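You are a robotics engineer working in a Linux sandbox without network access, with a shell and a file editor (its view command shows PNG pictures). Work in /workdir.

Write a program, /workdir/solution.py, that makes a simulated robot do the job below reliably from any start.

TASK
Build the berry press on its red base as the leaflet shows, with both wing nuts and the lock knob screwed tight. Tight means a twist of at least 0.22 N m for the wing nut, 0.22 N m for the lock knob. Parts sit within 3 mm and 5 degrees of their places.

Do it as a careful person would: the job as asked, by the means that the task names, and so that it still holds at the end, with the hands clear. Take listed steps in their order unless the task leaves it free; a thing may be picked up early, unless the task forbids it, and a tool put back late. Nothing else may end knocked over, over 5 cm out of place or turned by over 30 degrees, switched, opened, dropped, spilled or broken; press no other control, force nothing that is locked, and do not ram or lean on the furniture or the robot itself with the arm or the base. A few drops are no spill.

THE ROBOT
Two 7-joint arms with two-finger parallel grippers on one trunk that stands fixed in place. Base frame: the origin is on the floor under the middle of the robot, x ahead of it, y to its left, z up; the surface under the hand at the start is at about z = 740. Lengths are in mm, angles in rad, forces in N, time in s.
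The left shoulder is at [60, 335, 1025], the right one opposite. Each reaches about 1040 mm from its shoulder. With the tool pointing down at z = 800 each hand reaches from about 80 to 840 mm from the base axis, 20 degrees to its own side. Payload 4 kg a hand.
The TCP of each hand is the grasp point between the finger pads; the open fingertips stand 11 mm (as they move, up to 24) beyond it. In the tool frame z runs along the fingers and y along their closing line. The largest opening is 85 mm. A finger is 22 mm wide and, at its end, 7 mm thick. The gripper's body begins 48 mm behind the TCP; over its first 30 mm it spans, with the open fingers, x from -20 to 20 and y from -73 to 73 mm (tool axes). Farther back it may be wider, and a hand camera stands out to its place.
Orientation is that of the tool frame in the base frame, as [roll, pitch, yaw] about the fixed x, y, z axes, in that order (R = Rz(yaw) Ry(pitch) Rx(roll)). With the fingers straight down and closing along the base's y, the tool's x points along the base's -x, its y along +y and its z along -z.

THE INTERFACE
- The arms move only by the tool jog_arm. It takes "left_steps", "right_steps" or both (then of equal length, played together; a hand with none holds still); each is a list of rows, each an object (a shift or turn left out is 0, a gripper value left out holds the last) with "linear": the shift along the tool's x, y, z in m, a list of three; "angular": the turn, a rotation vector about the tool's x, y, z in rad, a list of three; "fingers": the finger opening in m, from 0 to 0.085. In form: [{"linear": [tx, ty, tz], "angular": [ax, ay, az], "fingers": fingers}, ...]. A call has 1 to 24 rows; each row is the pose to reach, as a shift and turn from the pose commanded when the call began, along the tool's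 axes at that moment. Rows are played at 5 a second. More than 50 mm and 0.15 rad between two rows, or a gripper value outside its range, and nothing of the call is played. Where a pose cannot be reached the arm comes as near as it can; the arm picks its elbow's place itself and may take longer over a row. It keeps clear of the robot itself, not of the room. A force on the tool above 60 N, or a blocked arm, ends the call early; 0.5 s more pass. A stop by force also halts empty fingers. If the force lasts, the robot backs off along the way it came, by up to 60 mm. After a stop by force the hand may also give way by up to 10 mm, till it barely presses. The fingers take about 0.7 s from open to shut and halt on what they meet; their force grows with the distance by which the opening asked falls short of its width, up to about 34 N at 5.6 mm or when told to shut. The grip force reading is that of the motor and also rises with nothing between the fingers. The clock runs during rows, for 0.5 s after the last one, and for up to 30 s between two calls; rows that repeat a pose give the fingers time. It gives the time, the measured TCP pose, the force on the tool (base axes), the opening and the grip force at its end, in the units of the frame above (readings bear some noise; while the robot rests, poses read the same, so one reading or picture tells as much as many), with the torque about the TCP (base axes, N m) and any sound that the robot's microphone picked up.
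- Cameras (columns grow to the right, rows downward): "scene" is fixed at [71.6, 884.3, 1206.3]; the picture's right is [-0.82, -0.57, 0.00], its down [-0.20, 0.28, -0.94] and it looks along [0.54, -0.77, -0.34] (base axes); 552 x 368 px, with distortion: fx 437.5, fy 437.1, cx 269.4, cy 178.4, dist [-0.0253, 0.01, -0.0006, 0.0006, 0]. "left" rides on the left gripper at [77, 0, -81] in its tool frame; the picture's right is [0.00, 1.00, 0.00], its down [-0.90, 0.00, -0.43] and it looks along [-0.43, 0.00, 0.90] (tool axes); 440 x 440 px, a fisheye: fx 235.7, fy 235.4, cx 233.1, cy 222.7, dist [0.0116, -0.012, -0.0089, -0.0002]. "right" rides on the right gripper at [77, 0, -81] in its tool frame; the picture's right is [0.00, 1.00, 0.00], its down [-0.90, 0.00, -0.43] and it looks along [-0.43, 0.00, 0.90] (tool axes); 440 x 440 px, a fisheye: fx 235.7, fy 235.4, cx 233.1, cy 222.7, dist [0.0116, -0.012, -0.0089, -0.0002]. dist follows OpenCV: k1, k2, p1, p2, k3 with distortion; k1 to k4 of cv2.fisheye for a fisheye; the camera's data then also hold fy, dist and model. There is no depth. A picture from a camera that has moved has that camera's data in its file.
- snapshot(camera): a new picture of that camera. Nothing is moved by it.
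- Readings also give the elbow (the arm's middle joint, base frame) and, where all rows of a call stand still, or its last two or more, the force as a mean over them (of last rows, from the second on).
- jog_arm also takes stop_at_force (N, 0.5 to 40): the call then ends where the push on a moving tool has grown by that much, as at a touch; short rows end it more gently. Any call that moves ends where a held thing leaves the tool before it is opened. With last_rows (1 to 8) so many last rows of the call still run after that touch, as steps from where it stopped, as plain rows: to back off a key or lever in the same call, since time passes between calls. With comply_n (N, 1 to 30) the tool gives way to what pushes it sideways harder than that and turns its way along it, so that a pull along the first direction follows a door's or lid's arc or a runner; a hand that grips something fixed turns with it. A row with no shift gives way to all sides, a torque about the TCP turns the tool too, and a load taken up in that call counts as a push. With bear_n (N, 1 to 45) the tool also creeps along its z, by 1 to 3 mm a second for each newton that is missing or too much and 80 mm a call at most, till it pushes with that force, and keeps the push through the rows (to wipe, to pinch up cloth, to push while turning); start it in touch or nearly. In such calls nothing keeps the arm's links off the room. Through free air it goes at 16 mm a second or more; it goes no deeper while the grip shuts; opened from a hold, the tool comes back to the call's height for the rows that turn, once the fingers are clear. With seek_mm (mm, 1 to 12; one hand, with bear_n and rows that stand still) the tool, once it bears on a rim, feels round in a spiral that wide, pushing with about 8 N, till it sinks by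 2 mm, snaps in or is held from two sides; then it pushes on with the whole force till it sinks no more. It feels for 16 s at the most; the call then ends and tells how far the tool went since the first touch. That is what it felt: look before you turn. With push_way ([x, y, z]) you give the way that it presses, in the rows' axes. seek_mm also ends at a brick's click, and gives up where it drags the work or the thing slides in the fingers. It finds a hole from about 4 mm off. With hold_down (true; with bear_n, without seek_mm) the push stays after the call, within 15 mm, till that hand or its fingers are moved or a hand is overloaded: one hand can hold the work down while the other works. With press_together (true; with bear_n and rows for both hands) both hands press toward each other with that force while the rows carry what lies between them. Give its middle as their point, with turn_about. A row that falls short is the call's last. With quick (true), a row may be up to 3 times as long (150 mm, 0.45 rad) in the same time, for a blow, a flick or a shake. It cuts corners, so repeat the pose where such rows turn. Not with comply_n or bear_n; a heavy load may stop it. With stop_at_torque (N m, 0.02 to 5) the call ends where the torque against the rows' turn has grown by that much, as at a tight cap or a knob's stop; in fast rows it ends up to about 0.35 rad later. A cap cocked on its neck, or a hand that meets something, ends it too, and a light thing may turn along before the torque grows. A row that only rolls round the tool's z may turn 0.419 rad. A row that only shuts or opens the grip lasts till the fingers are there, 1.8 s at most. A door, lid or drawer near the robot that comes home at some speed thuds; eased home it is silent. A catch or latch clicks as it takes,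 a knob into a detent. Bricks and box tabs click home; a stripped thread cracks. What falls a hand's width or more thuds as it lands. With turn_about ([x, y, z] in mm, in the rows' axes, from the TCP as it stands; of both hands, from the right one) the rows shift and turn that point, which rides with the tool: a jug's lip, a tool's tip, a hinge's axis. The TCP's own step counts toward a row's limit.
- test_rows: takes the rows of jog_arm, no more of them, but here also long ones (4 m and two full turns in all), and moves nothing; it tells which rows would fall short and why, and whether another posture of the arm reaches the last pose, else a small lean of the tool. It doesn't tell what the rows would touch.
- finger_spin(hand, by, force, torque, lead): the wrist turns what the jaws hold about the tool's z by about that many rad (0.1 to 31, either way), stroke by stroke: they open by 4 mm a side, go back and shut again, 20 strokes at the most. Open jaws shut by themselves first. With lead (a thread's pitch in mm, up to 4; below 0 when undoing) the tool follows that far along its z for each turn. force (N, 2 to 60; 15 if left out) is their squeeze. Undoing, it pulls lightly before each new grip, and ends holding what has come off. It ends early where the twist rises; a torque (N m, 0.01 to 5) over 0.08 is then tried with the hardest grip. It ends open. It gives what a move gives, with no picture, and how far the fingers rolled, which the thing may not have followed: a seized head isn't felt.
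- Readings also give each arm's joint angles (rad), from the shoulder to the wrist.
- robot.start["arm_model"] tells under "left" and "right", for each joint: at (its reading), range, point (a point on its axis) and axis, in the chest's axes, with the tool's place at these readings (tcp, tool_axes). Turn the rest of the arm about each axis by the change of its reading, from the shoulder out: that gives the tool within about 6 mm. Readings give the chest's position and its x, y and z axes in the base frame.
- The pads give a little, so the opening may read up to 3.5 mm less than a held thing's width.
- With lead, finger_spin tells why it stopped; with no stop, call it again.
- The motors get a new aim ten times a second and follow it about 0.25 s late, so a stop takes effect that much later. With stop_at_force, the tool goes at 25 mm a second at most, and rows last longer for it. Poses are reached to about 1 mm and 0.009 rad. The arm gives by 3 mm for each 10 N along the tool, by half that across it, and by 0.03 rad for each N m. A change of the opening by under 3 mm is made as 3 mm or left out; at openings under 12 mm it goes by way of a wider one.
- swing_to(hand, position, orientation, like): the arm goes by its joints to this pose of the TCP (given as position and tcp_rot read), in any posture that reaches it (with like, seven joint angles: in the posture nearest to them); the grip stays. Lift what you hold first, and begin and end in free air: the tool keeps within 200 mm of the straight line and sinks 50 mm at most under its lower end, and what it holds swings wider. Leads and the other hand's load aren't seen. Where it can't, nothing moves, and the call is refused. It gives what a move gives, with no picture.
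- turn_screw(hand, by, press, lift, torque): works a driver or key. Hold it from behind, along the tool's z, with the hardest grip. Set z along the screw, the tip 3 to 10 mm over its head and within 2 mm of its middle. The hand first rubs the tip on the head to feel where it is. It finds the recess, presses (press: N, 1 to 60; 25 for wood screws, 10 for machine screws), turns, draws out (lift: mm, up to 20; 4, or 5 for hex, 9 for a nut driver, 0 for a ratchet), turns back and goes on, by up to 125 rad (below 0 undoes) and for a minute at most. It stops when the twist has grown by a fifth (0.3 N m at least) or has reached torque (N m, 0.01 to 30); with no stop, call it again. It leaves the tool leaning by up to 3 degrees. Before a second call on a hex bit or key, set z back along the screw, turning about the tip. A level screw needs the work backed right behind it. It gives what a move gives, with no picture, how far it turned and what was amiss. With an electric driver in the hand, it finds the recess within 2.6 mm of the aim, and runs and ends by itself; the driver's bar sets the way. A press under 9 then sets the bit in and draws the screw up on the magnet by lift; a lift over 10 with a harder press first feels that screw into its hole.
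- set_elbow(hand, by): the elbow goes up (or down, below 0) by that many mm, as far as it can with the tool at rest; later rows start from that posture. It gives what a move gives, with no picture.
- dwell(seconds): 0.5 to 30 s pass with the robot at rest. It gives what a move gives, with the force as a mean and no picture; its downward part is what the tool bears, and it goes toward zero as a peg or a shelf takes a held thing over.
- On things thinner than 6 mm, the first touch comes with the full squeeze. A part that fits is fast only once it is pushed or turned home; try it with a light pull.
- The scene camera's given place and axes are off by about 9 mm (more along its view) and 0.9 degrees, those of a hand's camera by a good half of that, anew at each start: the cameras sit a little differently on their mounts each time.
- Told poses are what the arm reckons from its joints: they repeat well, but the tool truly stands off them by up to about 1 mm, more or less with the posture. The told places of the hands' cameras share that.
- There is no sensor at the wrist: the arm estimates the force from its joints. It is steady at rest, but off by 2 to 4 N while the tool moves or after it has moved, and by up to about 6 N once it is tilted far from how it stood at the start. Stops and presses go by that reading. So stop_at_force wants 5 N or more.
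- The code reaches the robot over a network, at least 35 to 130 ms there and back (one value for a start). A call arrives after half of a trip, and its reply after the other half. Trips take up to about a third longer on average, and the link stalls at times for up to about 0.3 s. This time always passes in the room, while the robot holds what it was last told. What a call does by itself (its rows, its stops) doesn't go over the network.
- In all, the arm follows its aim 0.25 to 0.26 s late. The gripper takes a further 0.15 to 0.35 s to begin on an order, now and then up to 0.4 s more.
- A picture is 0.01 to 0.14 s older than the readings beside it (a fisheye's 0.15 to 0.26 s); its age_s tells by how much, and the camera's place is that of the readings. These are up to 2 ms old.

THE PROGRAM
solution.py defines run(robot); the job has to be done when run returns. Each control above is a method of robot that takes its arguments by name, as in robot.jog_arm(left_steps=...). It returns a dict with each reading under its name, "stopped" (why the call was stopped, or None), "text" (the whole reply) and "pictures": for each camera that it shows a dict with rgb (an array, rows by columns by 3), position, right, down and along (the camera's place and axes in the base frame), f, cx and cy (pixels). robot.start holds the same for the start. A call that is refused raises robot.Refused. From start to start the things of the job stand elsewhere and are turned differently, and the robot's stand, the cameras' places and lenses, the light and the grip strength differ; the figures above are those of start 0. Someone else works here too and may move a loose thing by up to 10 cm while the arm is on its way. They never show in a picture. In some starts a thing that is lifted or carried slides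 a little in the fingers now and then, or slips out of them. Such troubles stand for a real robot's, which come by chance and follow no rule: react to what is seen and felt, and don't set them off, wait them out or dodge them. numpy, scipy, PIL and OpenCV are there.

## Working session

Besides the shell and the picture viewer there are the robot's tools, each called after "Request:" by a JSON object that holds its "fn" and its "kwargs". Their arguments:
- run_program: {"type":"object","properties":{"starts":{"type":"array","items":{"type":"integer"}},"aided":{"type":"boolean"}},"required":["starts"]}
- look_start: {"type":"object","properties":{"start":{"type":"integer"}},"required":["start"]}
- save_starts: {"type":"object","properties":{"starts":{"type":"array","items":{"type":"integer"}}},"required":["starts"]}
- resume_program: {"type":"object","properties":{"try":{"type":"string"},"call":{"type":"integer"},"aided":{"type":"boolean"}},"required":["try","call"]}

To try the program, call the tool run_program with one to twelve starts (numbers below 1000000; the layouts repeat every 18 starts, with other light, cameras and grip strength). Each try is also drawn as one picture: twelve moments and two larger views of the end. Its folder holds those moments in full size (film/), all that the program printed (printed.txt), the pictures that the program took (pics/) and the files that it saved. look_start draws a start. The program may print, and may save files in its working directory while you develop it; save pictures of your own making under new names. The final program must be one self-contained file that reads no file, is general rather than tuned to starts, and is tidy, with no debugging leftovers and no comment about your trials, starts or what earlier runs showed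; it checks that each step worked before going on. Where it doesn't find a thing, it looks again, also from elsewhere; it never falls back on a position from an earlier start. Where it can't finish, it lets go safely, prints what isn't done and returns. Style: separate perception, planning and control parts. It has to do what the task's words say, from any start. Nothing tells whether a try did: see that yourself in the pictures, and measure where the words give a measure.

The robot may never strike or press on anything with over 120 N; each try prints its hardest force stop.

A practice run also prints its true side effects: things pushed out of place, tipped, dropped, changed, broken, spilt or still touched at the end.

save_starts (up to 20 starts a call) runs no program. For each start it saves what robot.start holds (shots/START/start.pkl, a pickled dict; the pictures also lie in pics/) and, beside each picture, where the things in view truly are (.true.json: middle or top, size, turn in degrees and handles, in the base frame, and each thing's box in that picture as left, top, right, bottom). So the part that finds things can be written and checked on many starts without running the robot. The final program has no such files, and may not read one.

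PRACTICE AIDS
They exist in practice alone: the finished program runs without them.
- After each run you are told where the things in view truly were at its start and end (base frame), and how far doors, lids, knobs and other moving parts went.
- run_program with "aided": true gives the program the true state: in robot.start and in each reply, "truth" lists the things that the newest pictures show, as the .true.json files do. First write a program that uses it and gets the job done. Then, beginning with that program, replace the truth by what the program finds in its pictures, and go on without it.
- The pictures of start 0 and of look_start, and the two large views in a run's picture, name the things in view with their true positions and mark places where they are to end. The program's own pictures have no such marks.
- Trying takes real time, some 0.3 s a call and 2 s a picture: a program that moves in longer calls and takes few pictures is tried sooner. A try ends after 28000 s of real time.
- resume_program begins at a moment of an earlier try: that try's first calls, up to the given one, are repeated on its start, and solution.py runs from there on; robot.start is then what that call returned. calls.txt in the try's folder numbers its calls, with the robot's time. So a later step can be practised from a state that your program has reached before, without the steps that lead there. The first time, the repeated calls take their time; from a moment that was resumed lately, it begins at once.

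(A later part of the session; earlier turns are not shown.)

```bash
cd /workdir; ls; wc -l src/*; cat src/a_geometry.py src/b_models.py
```

```text
dev
pics
runs
shots
solution.py
src
start0
view
   238 src/a_geometry.py
   181 src/b_models.py
   567 src/c_perception.py
   531 src/d_planning.py
   232 src/e_control.py
   233 src/f_job.py
  1982 total
import functools
import itertools

import cv2
import numpy as np
from scipy import ndimage
from scipy.spatial import ConvexHull
from scipy.spatial.transform import Rotation, Slerp

# ======================================================================================
# Geometry: poses are 4x4 matrices in mm, shapes are unions of convex solids
# ======================================================================================

X, Y, Z = np.eye(3)


def unit(v):
    v = np.asarray(v, float)
    return v / (np.linalg.norm(v, axis=-1, keepdims=True) + 1e-12)


def norm(v):
    return np.linalg.norm(v, axis=-1)


def heading(angle):
    return np.array([np.cos(angle), np.sin(angle), 0.0])


def pose(at=(0, 0, 0), turn=(0, 0, 0)):
    """Pose from a place and a rotation vector or matrix."""
    T = np.eye(4)
    T[:3, :3] = turn if np.ndim(turn) == 2 else Rotation.from_rotvec(turn).as_matrix()
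    T[:3, 3] = at
    return T


def aimed(at, z, x):
    """Pose with the given z axis and its x axis as near to `x` as can be."""
    z = unit(z)
    x = unit(x - z * np.dot(x, z))
    return pose(at, np.column_stack([x, np.cross(z, x), z]))


def inverse(T):
    return pose(-T[:3, 3] @ T[:3, :3], T[:3, :3].T)


def carry(T, points):
    """Points taken to the outer frame by a pose, or by each of a stack of poses."""
    return np.asarray(points) @ T[..., :3, :3].swapaxes(-1, -2) + (T[:3, 3] if T.ndim == 2 else T[..., None, :3, 3])


def shifted(T, by):
    T = T.copy()
    T[..., :3, 3] += by
    return T


def backed(T, by):
    """A tool pose drawn back along its fingers."""
    return shifted(T, -by * T[..., :3, 2])


def turned(T, turn, about):
    """T turned by a rotation vector about a point, both in the outer frame."""
    R = Rotation.from_rotvec(turn).as_matrix()
    return pose(about + R @ (T[:3, 3] - about), R @ T[:3, :3])


def turn_between(A, B):
    """Rotation vector, in the outer frame, that takes A's axes to B's."""
    return Rotation.from_matrix(B[:3, :3] @ A[:3, :3].T).as_rotvec()


def blend(A, B, share):
    return shifted(turned(A, share * turn_between(A, B), A[:3, 3]), share * (B[:3, 3] - A[:3, 3]))


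def stepped(poses, step, turn):
    """Poses along a path after its first one, evenly spread at most `step` mm and `turn` rad apart."""
    poses = np.array(poses)
    places, turns = poses[:, :3, 3], Rotation.from_matrix(poses[:, :3, :3])
    legs = np.maximum(norm(np.diff(places, axis=0)) / step, (turns[1:] * turns[:-1].inv()).magnitude() / turn)
    spent = np.r_[0, np.cumsum(legs + 1e-6)]
    at = np.linspace(0, spent[-1], int(spent[-1]) + 2)[1:]
    path = np.tile(np.eye(4), (len(at), 1, 1))
    path[:, :3, :3] = Slerp(spent, turns)(at).as_matrix()
    path[:, :3, 3] = np.column_stack([np.interp(at, spent, axis) for axis in places.T])
    return path


def ramp(value, zero, one):
    return np.clip((value - zero) / (one - zero), 0, 1)


def circle(radius, z, count, phase=0.0):
    a = phase + np.arange(count) * 2 * np.pi / count
    return np.column_stack([radius * np.cos(a), radius * np.sin(a), np.full(count, float(z))])


class Shape:
    """Convex solids (corner lists) with the lines that show in a picture.

    marks: rows of point, tangent.  rounds: rows of point, axis, radius, for the outline of a
    rod.  balls: rows of middle, radius.
    """

    def __init__(self, solids=(), marks=(), rounds=(), balls=()):
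        self.solids = [np.asarray(s, float) for s in solids]
        self.marks = np.reshape(marks, (-1, 6))
        self.rounds = np.reshape(rounds, (-1, 7))
        self.balls = np.reshape(balls, (-1, 4))
        self._planes = None
        self._skin = None

    def __add__(self, other):
        return Shape(self.solids + other.solids, np.vstack([self.marks, other.marks]),
                     np.vstack([self.rounds, other.rounds]), np.vstack([self.balls, other.balls]))

    def moved(self, T):
        R, m, r, b = T[:3, :3], self.marks, self.rounds, self.balls
        return Shape([carry(T, s) for s in self.solids],
                     np.hstack([carry(T, m[:, :3]), m[:, 3:] @ R.T]),
                     np.hstack([carry(T, r[:, :3]), r[:, 3:6] @ R.T, r[:, 6:]]),
                     np.hstack([carry(T, b[:, :3]), b[:, 3:]]))

    def repeated(self, count):
        """Copies spread evenly round the z axis."""
        return sum((self.moved(pose(turn=Z * 2 * np.pi * k / count)) for k in range(count)), Shape())

    def plain(self):
        return Shape(self.solids)

    @property
    def planes(self):
        """All face planes, and where each solid's planes begin."""
        if self._planes is None:
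            faces = [np.unique(ConvexHull(s).equations.round(4), axis=0) for s in self.solids]
            starts = np.cumsum([0] + [len(f) for f in faces[:-1]])
            self._planes = np.vstack(faces).astype(np.float32), starts
        return self._planes

    def gap(self, points, radii, cap):
        """Free room round balls (never too large, at most `cap`), below 0 where they cut into the shape."""
        gaps = np.full(len(points), float(cap))
        radii = np.broadcast_to(radii, len(points))
        planes, starts = self.planes
        reach = radii.max() + cap
        low, high = points.min(0) - reach, points.max(0) + reach
        for solid, faces in zip(self.solids, np.split(planes, starts[1:])):
            first, last = solid.min(0), solid.max(0)
            if (first < high).all() and (last > low).all():
                outside = np.maximum(np.maximum(first - points, points - last), 0)
                boxed = np.sqrt(np.einsum('ij,ij->i', outside, outside))
                near = np.nonzero(boxed < radii + cap)[0]
                height = (faces[:, :3] @ points[near].T + faces[:, 3:]).max(0)
                height = np.where(boxed[near] > 0, np.maximum(height, boxed[near]), height)
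                gaps[near] = np.minimum(gaps[near], height - radii[near])
        return gaps

    def hides(self, points, eye, shrink=0.35):
        """Which points cannot be seen from the eye."""
        planes, starts = self.planes
        here = planes[:, :3] @ points.astype(np.float32).T + planes[:, 3:] + shrink
        there = (planes[:, :3] @ eye + planes[:, 3] + shrink).astype(np.float32)[:, None]
        cross = here / (here - there + np.float32(1e-9))
        enter = np.where(here > 0, np.where(there > 0, 2, cross), 0)
        leave = np.where((here <= 0) & (there > 0), cross, 1)
        return (np.maximum.reduceat(enter, starts) < np.minimum.reduceat(leave, starts)).any(0)

    def outline(self, eye):
        """Points and tangents of all lines as seen from the eye, hidden ones too."""
        points, tangents = [self.marks[:, :3]], [self.marks[:, 3:]]
        at, axis, radius = self.rounds[:, :3], self.rounds[:, 3:6], self.rounds[:, 6:]
        to_eye = eye - at - axis * ((eye - at) * axis).sum(1, keepdims=True)
        cos = np.minimum(radius / (norm(to_eye)[:, None] + 1e-9), 1)
        for side in (1, -1):
            out = unit(to_eye) * cos + side * np.cross(axis, unit(to_eye)) * np.sqrt(1 - cos ** 2)
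            points.append(at + radius * out)
            tangents.append(axis)
        for ball in self.balls:
            F = aimed(ball[:3], eye - ball[:3], unit([1, 0.3, 0.01]))
            cos = ball[3] / norm(eye - ball[:3])
            rim = circle(ball[3] * np.sqrt(1 - cos ** 2), ball[3] * cos, 12)
            points.append(carry(F, rim))
            tangents.append(unit(np.cross(Z, rim)) @ F[:3, :3].T)
        return np.vstack(points), np.vstack(tangents)


def lines(corners, step=5.0, closed=False):
    """Marks along a run of straight edges."""
    corners = np.asarray(corners, float)
    ends = np.roll(corners, -1, 0) if closed else corners[1:]
    marks = []
    for a, b in zip(corners, ends):
        count = max(1, int(norm(b - a) / step + 0.37))
        marks += [np.r_[a + (b - a) * (k + 0.5) / count, unit(b - a)] for k in range(count)]
    return Shape(marks=marks)


def ring(radius, z, step=5.0):
    rim = circle(radius, z, max(8, int(2 * np.pi * radius / step)))
    return Shape(marks=np.hstack([rim, unit(np.cross(Z, rim))]))


def loft(bottom, top, step=5.0):
    """Convex solid between two polygons with as many corners, all its edges marked."""
    shape = Shape([np.vstack([bottom, top])]) + lines(bottom, step, True) + lines(top, step, True)
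    return sum((lines(pair, step) for pair in zip(bottom, top)), shape)


def oblong(x0, x1, y0, y1, z):
    return np.array([[x0, y0, z], [x1, y0, z], [x1, y1, z], [x0, y1, z]], float)


def box(x0, x1, y0, y1, z0, z1, step=5.0):
    return loft(oblong(x0, x1, y0, y1, z0), oblong(x0, x1, y0, y1, z1), step)


def drum(radius, z0, z1, step=5.0, sides=12):
    """Upright cylinder with its rims and outline."""
    count = max(1, int((z1 - z0) / step + 0.37))
    rounds = [[0, 0, z0 + (z1 - z0) * (k + 0.5) / count, 0, 0, 1, radius] for k in range(count)]
    solid = np.vstack([circle(radius, z0, sides), circle(radius, z1, sides)])
    return Shape([solid], rounds=rounds) + ring(radius, z0, step) + ring(radius, z1, step)


def tube(inner, outer, z0, z1, sides=16):
    """Solids of an upright tube, without marks."""
    inner = inner / np.cos(np.pi / sides)
    wall = np.vstack([circle(r, z, sides)[:2] for r in (inner, outer) for z in (z0, z1)])
    return Shape([wall]).repeated(sides)


def ball(radius, at):
    solid = np.vstack([circle(radius * np.cos(a), radius * np.sin(a), 6, a) for a in (-1.1, -0.35, 0.35, 1.1)])
    return Shape([solid + at], balls=[np.r_[at, radius]])


# ======================================================================================
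# Models: the parts of the press, the things around it and the gripper (mm)
# ======================================================================================

TABLE_Z = 740.0
TABLE_HALF = np.array([350.0, 609.0])
SLOT_RADIUS, SLOT_TOP, FLOOR = 57.0, 63.0, 40.0
POST_X, POST_SHOULDER, POST_TOP = 106.0, 190.0, 218.0
HALF_TURN = pose(turn=Z * np.pi)


class Kind:
    """A sort of thing: its shape, its colour at the `core` points, how it can lie on the table
    (`rests`) or on other things (`leans`), and the poses of itself that look the same (`twins`; `round` about z)."""

    def __init__(self, name, shape, tint, core, rests=((0, 0, 0),), leans=(), twins=(), round=False):
        self.name, self.shape, self.tint, self.round = name, shape, tint, round
        self.core = np.reshape(core, (-1, 3)).astype(float)
        self.corners = np.vstack(shape.solids)
        self.low, self.high = self.corners.min(0), self.corners.max(0)
        self.middle = (self.low + self.high) / 2
        self.radius = norm(self.corners - self.middle).max()
        self.skin = np.vstack([self.corners, shape.marks[:, :3], shape.outline(np.array([1e4, 0, 0]))[0]])
        self.twins = [np.eye(4)] + list(twins)
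        self.rests = [self.laid(pose(turn=turn)) for turn in rests]
        self.leans = [shifted(self.laid(pose(turn=turn) @ self.rests[0]), Z * up) for turn, up in leans]

    def laid(self, T):
        """The pose T with the thing's middle over the origin and its lowest point at z = 0."""
        middle = carry(T, self.middle)
        return shifted(T, [-middle[0], -middle[1], -carry(T, self.corners)[:, 2].min()])


def lattice(xs, ys, zs):
    return np.stack(np.meshgrid(xs, ys, zs), -1).reshape(-1, 3)


def along_x(shape, z):
    return shape.moved(pose([0, 0, z], Y * np.pi / 2))


def base_kind():
    tan = np.tan(np.pi / 8)
    side = [[[r, s * r * tan, z] for r, s in ((47.4, -1), (47.4, 1), (67.2, 1), (67.2, -1))] for z in (FLOOR, SLOT_TOP)]
    slot = (Shape([np.vstack(side)]) + lines(side[1][:2]) + lines(side[1][2:])
            + lines(oblong(50.7, 63.2, -18.3, 18.3, SLOT_TOP), 5, True))
    tray = drum(87, 33, FLOOR, sides=24).plain() + tube(82.7, 87, FLOOR, 52) + ring(82.7, 52, 8) + ring(87, 52, 8)
    post = drum(8, 50, POST_SHOULDER, 8) + drum(3.6, POST_SHOULDER, POST_TOP, 3)
    post = post.moved(pose([POST_X, 0, 0])) + box(84, 122, -14, 14, 30, 50).plain()
    leg = Shape([np.vstack([circle(10.5, 0, 8) + 97 * X, oblong(57, 79, -10, 10, 33)])]).moved(pose(turn=Z * np.pi / 4))
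    lip = np.array([[-16, -84, 38], [-9, -109, 37], [9, -109, 37], [16, -84, 38]], float)
    spout = Shape([np.vstack([lip, lip - 6 * Z])]) + lines(lip)
    core = np.vstack([circle(65, 60, 8), lattice([-118, -94, 94, 118], [-9, 9], [45]), lattice([-5, 5], [-104, -96], [35])])
    shape = slot.repeated(8) + tray + post.repeated(2) + leg.repeated(4) + spout
    return Kind('base', shape, 'red', core)


def stave_kind():
    body = [oblong(-6, 6, -18, 18, z) for z in (-53.5, 53.5)]
    ends = [oblong(-4, 4, -16, 16, z) for z in (-57.5, 57.5)]
    shape = Shape([np.vstack(body + ends)]) + lines(ends[0], 5, True) + lines(ends[1], 5, True)
    shape = sum((lines(pair) for pair in zip(*body)), shape + lines(body[0], 7, True) + lines(body[1], 7, True))
    over = pose(turn=X * np.pi)
    leans = [(Y * 0.13, 0), (Y * 0.27, 0), (Y * 0.43, 0), (X * 0.4, 0), (X * 0.9, 0),
             (Y * 0, 12), (Y * 0.15, 12), (Y * 0, 23), (Y * 0, 32)]
    return Kind('stave', shape, 'oak', lattice([0], [-11, 11], np.linspace(-48, 48, 6)),
                rests=[Y * np.pi / 2, X * np.pi / 2, (0, 0, 0)], leans=leans, twins=[HALF_TURN, over, over @ HALF_TURN])


def hoop_kind():
    shape = (tube(54.5, 71.5, 19, 23, 24) + tube(69, 72.3, 0, 19, 24)
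             + ring(54.5, 23) + ring(71.5, 23) + ring(72.3, 0, 10))
    return Kind('hoop', shape, 'steel', circle(63, 22, 12), round=True)


def sleeve_kind():
    wall = drum(46.5, 0, 125)
    shape = tube(43, 46.5, 0, 125, 24) + Shape(marks=wall.marks, rounds=wall.rounds) + ring(43, 125) + ring(43, 0)
    return Kind('sleeve', shape, None, np.vstack([circle(44.7, z, 6) for z in (5, 120)]), rests=[(0, 0, 0), Y * np.pi / 2], round=True)


def plunger_kind():
    stem = drum(15.3, 15, 125)
    shape = drum(41.7, 0, 15, sides=24) + Shape(stem.solids, rounds=stem.rounds) + drum(16, 125, 128, 3)
    return Kind('plunger', shape, 'steel', circle(7, 128, 4), rests=[(0, 0, 0), Y * 1.8], round=True)


def crossbar_kind():
    holes = ring(4.3, 31, 2).moved(pose([POST_X, 0, 0])).repeated(2)
    spindle = (drum(7, 0, 16) + drum(14, 31, 37, 3) + drum(7, 37, 66) + drum(11, 66, 70, 3)
               + box(-5, 5, -5, 5, 70, 85) + drum(3, 85, 99, 3))
    core = lattice([-90, -65, -40, 40, 65, 90, -117, 117], [-7, 7], [25])
    return Kind('crossbar', box(-121, 121, -15, 15, 16, 31, 7) + holes + spindle, 'red', core,
                rests=[(0, 0, 0), X * np.pi / 2], twins=[HALF_TURN],
                leans=[(X * 0, 10), (X * 0.25, 6), (X * 0.6, 0), (Y * 0.13, 0)])


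def nut_kind():
    outline = [(8.6, 3.4), (18.5, 8.1), (21.8, 20.7), (16.8, 24.5), (8.4, 13)]
    faces = [[[x, y, z] for x, z in outline] for y in (-1.7, 1.7)]
    wing = Shape([np.vstack(faces)]) + lines(faces[0], 2.5) + lines(faces[1], 2.5)
    shape = drum(9.2, 0, 13, 2.5, 16) + ring(4.5, 0, 2.5) + ring(4.5, 13, 2.5) + wing.repeated(2)
    core = [[x * s, 0, z] for x, z in ((5, 3), (6, 9), (13, 10), (16, 14), (17, 19)) for s in (-1, 1)]
    return Kind('wing nut', shape, 'brass', core, rests=[X * np.pi / 2, (0, 0, 0), X * np.pi], twins=[HALF_TURN])


def handle_kind():
    rod = along_x(drum(3.8, 11.5, 50), 9.25)
    arm = Shape(rod.solids, rounds=rod.rounds) + ball(9, [58, 0, 9.25])
    hole = lines(oblong(-5.2, 5.2, -5.2, 5.2, 0), 3, True) + lines(oblong(-5.2, 5.2, -5.2, 5.2, 18.5), 3, True)
    core = np.vstack([lattice([-8, 8], [-8, 8], [12]), lattice([-61, -55, 55, 61], [-3, 3], [9.25])])
    over = pose([0, 0, 18.5], X * np.pi)
    return Kind('handle', box(-11.5, 11.5, -11.5, 11.5, 0, 18.5, 4) + hole + arm.repeated(2), 'black', core,
                rests=[(0, 0, 0), X * np.pi / 2], twins=[HALF_TURN, over, over @ HALF_TURN])


def knob_kind():
    head = drum(15.2, 14, 24, 3)
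    cap = Shape([np.vstack([circle(15.2, 24, 12), circle(10, 28, 12)]), np.vstack([circle(15.2, 14, 12), circle(8, 11, 12)])])
    core = np.vstack([circle(10, 20, 6), [[0, 0, 20], [0, 0, 5]]])
    return Kind('lock knob', drum(8, 0, 11, 3) + head + cap, 'black', core,
                rests=[(0, 0, 0), X * np.pi, Y * 2.05], round=True)


def rack_kind():
    socket = box(-12.5, 12.5, -24.4, 24.4, 9.6, 31.6).plain()
    socket += lines(oblong(-12.5, 12.5, -24.4, 24.4, 31.6), 9, True) + lines(oblong(-7.3, 7.3, -19.3, 19.3, 31.6), 9, True)
    sockets = (socket.moved(pose(at)) for at in lattice([-63, -21, 21, 63], [-34, 34], [0]))
    return Kind('rack', sum(sockets, box(-81.5, 81.5, -62, 62, 0, 9.6, 12)), None,
                lattice([-70, 0, 70], [-50, 0, 50], [5]), twins=[HALF_TURN])


def rest_kind():
    shape = box(-81, 81, -24, 24, 0, 5) + box(59, 81, -24, 24, 5, 25).repeated(2)
    return Kind('rest', shape, None, lattice([-70, -25, 25, 70], [-18, 18], [3]), twins=[HALF_TURN])


def leaflet_kind():
    sheet = pose([0, 0, 19], Y * 0.59)
    edges = lines([[0, -210, 150], [0, -210, 0], [0, 210, 0], [0, 210, 150]], 15).moved(sheet)
    stand = np.vstack([oblong(0, 170, -210, 210, 0), carry(sheet, lattice([0], [-210, 210], [0, 297]))])
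    return Kind('leaflet', Shape([stand]) + edges, 'steel', carry(sheet, lattice([0], [-200, -105, 0, 105, 200], [8, 95])))


def table_kind():
    x, y = TABLE_HALF
    strips = lines([[-x, 560, 0], [x, 560, 0]], 15).repeated(2)
    return Kind('table', box(-x, x, -y, y, -30, 0).plain() + lines(oblong(-x, x, -y, y, 0), 15, True) + strips, None, [0, 0, -9])


BASE, STAVE, HOOP, SLEEVE, PLUNGER = base_kind(), stave_kind(), hoop_kind(), sleeve_kind(), plunger_kind()
CROSSBAR, NUT, HANDLE, KNOB = crossbar_kind(), nut_kind(), handle_kind(), knob_kind()
RACK, REST, LEAFLET, TABLE = rack_kind(), rest_kind(), leaflet_kind(), table_kind()
STOCK = {BASE: 1, HOOP: 1, CROSSBAR: 1, SLEEVE: 1, PLUNGER: 1, RACK: 1, HANDLE: 1, KNOB: 1, NUT: 2, STAVE: 8, REST: 1}


def fingertip(width):
    """How far the fingertips stand beyond the TCP at this opening."""
    return np.sqrt(57.5 ** 2 - (37 - (85.4 - width) / 2) ** 2) - 33


def finger_links(width):
    """One finger's links as (y, z) end points with their half widths in x."""
    y, tip = width / 2, fingertip(width)
    elbow = np.interp(width, [0, 36, 56, 85], [55, 60, 62, 62]), np.interp(width, [0, 36, 56, 85], [-62, -72, -77, -87])
    return [((y + 13, tip - 42), (y + 26, tip - 50), 14), ((y + 26, tip - 52), elbow, 14),
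            ((13, -77), (y + 7.5, tip - 44.5), 19.5), (elbow, (31, -84), 14)]


@functools.lru_cache(maxsize=None)
def gripper_shape(width):
    """The part of the gripper that can hide things from a camera, in the tool frame."""
    y, tip = width / 2, fingertip(width)
    solids = [lattice([-11, 11], [y, y + 7], [tip - 37.5, tip]), lattice([-8, 8], [y + 6, y + 13.5], [tip - 45, tip - 6])]
    for a, b, half in finger_links(width):
        solids.append(np.array([[x, end[0] + dy, end[1] + dz] for x in (-half, half) for end in (a, b)
                                for dy, dz, _ in circle(6.5, 0, 6)]))
    palm = np.vstack([oblong(-15, 15, -23, 23, -48), oblong(-22, 22, -42, 42, -80), oblong(-38, 38, -42, 42, -105)])
    return Shape(solids).repeated(2) + Shape([palm]) + drum(45, -330, -105).plain()
```

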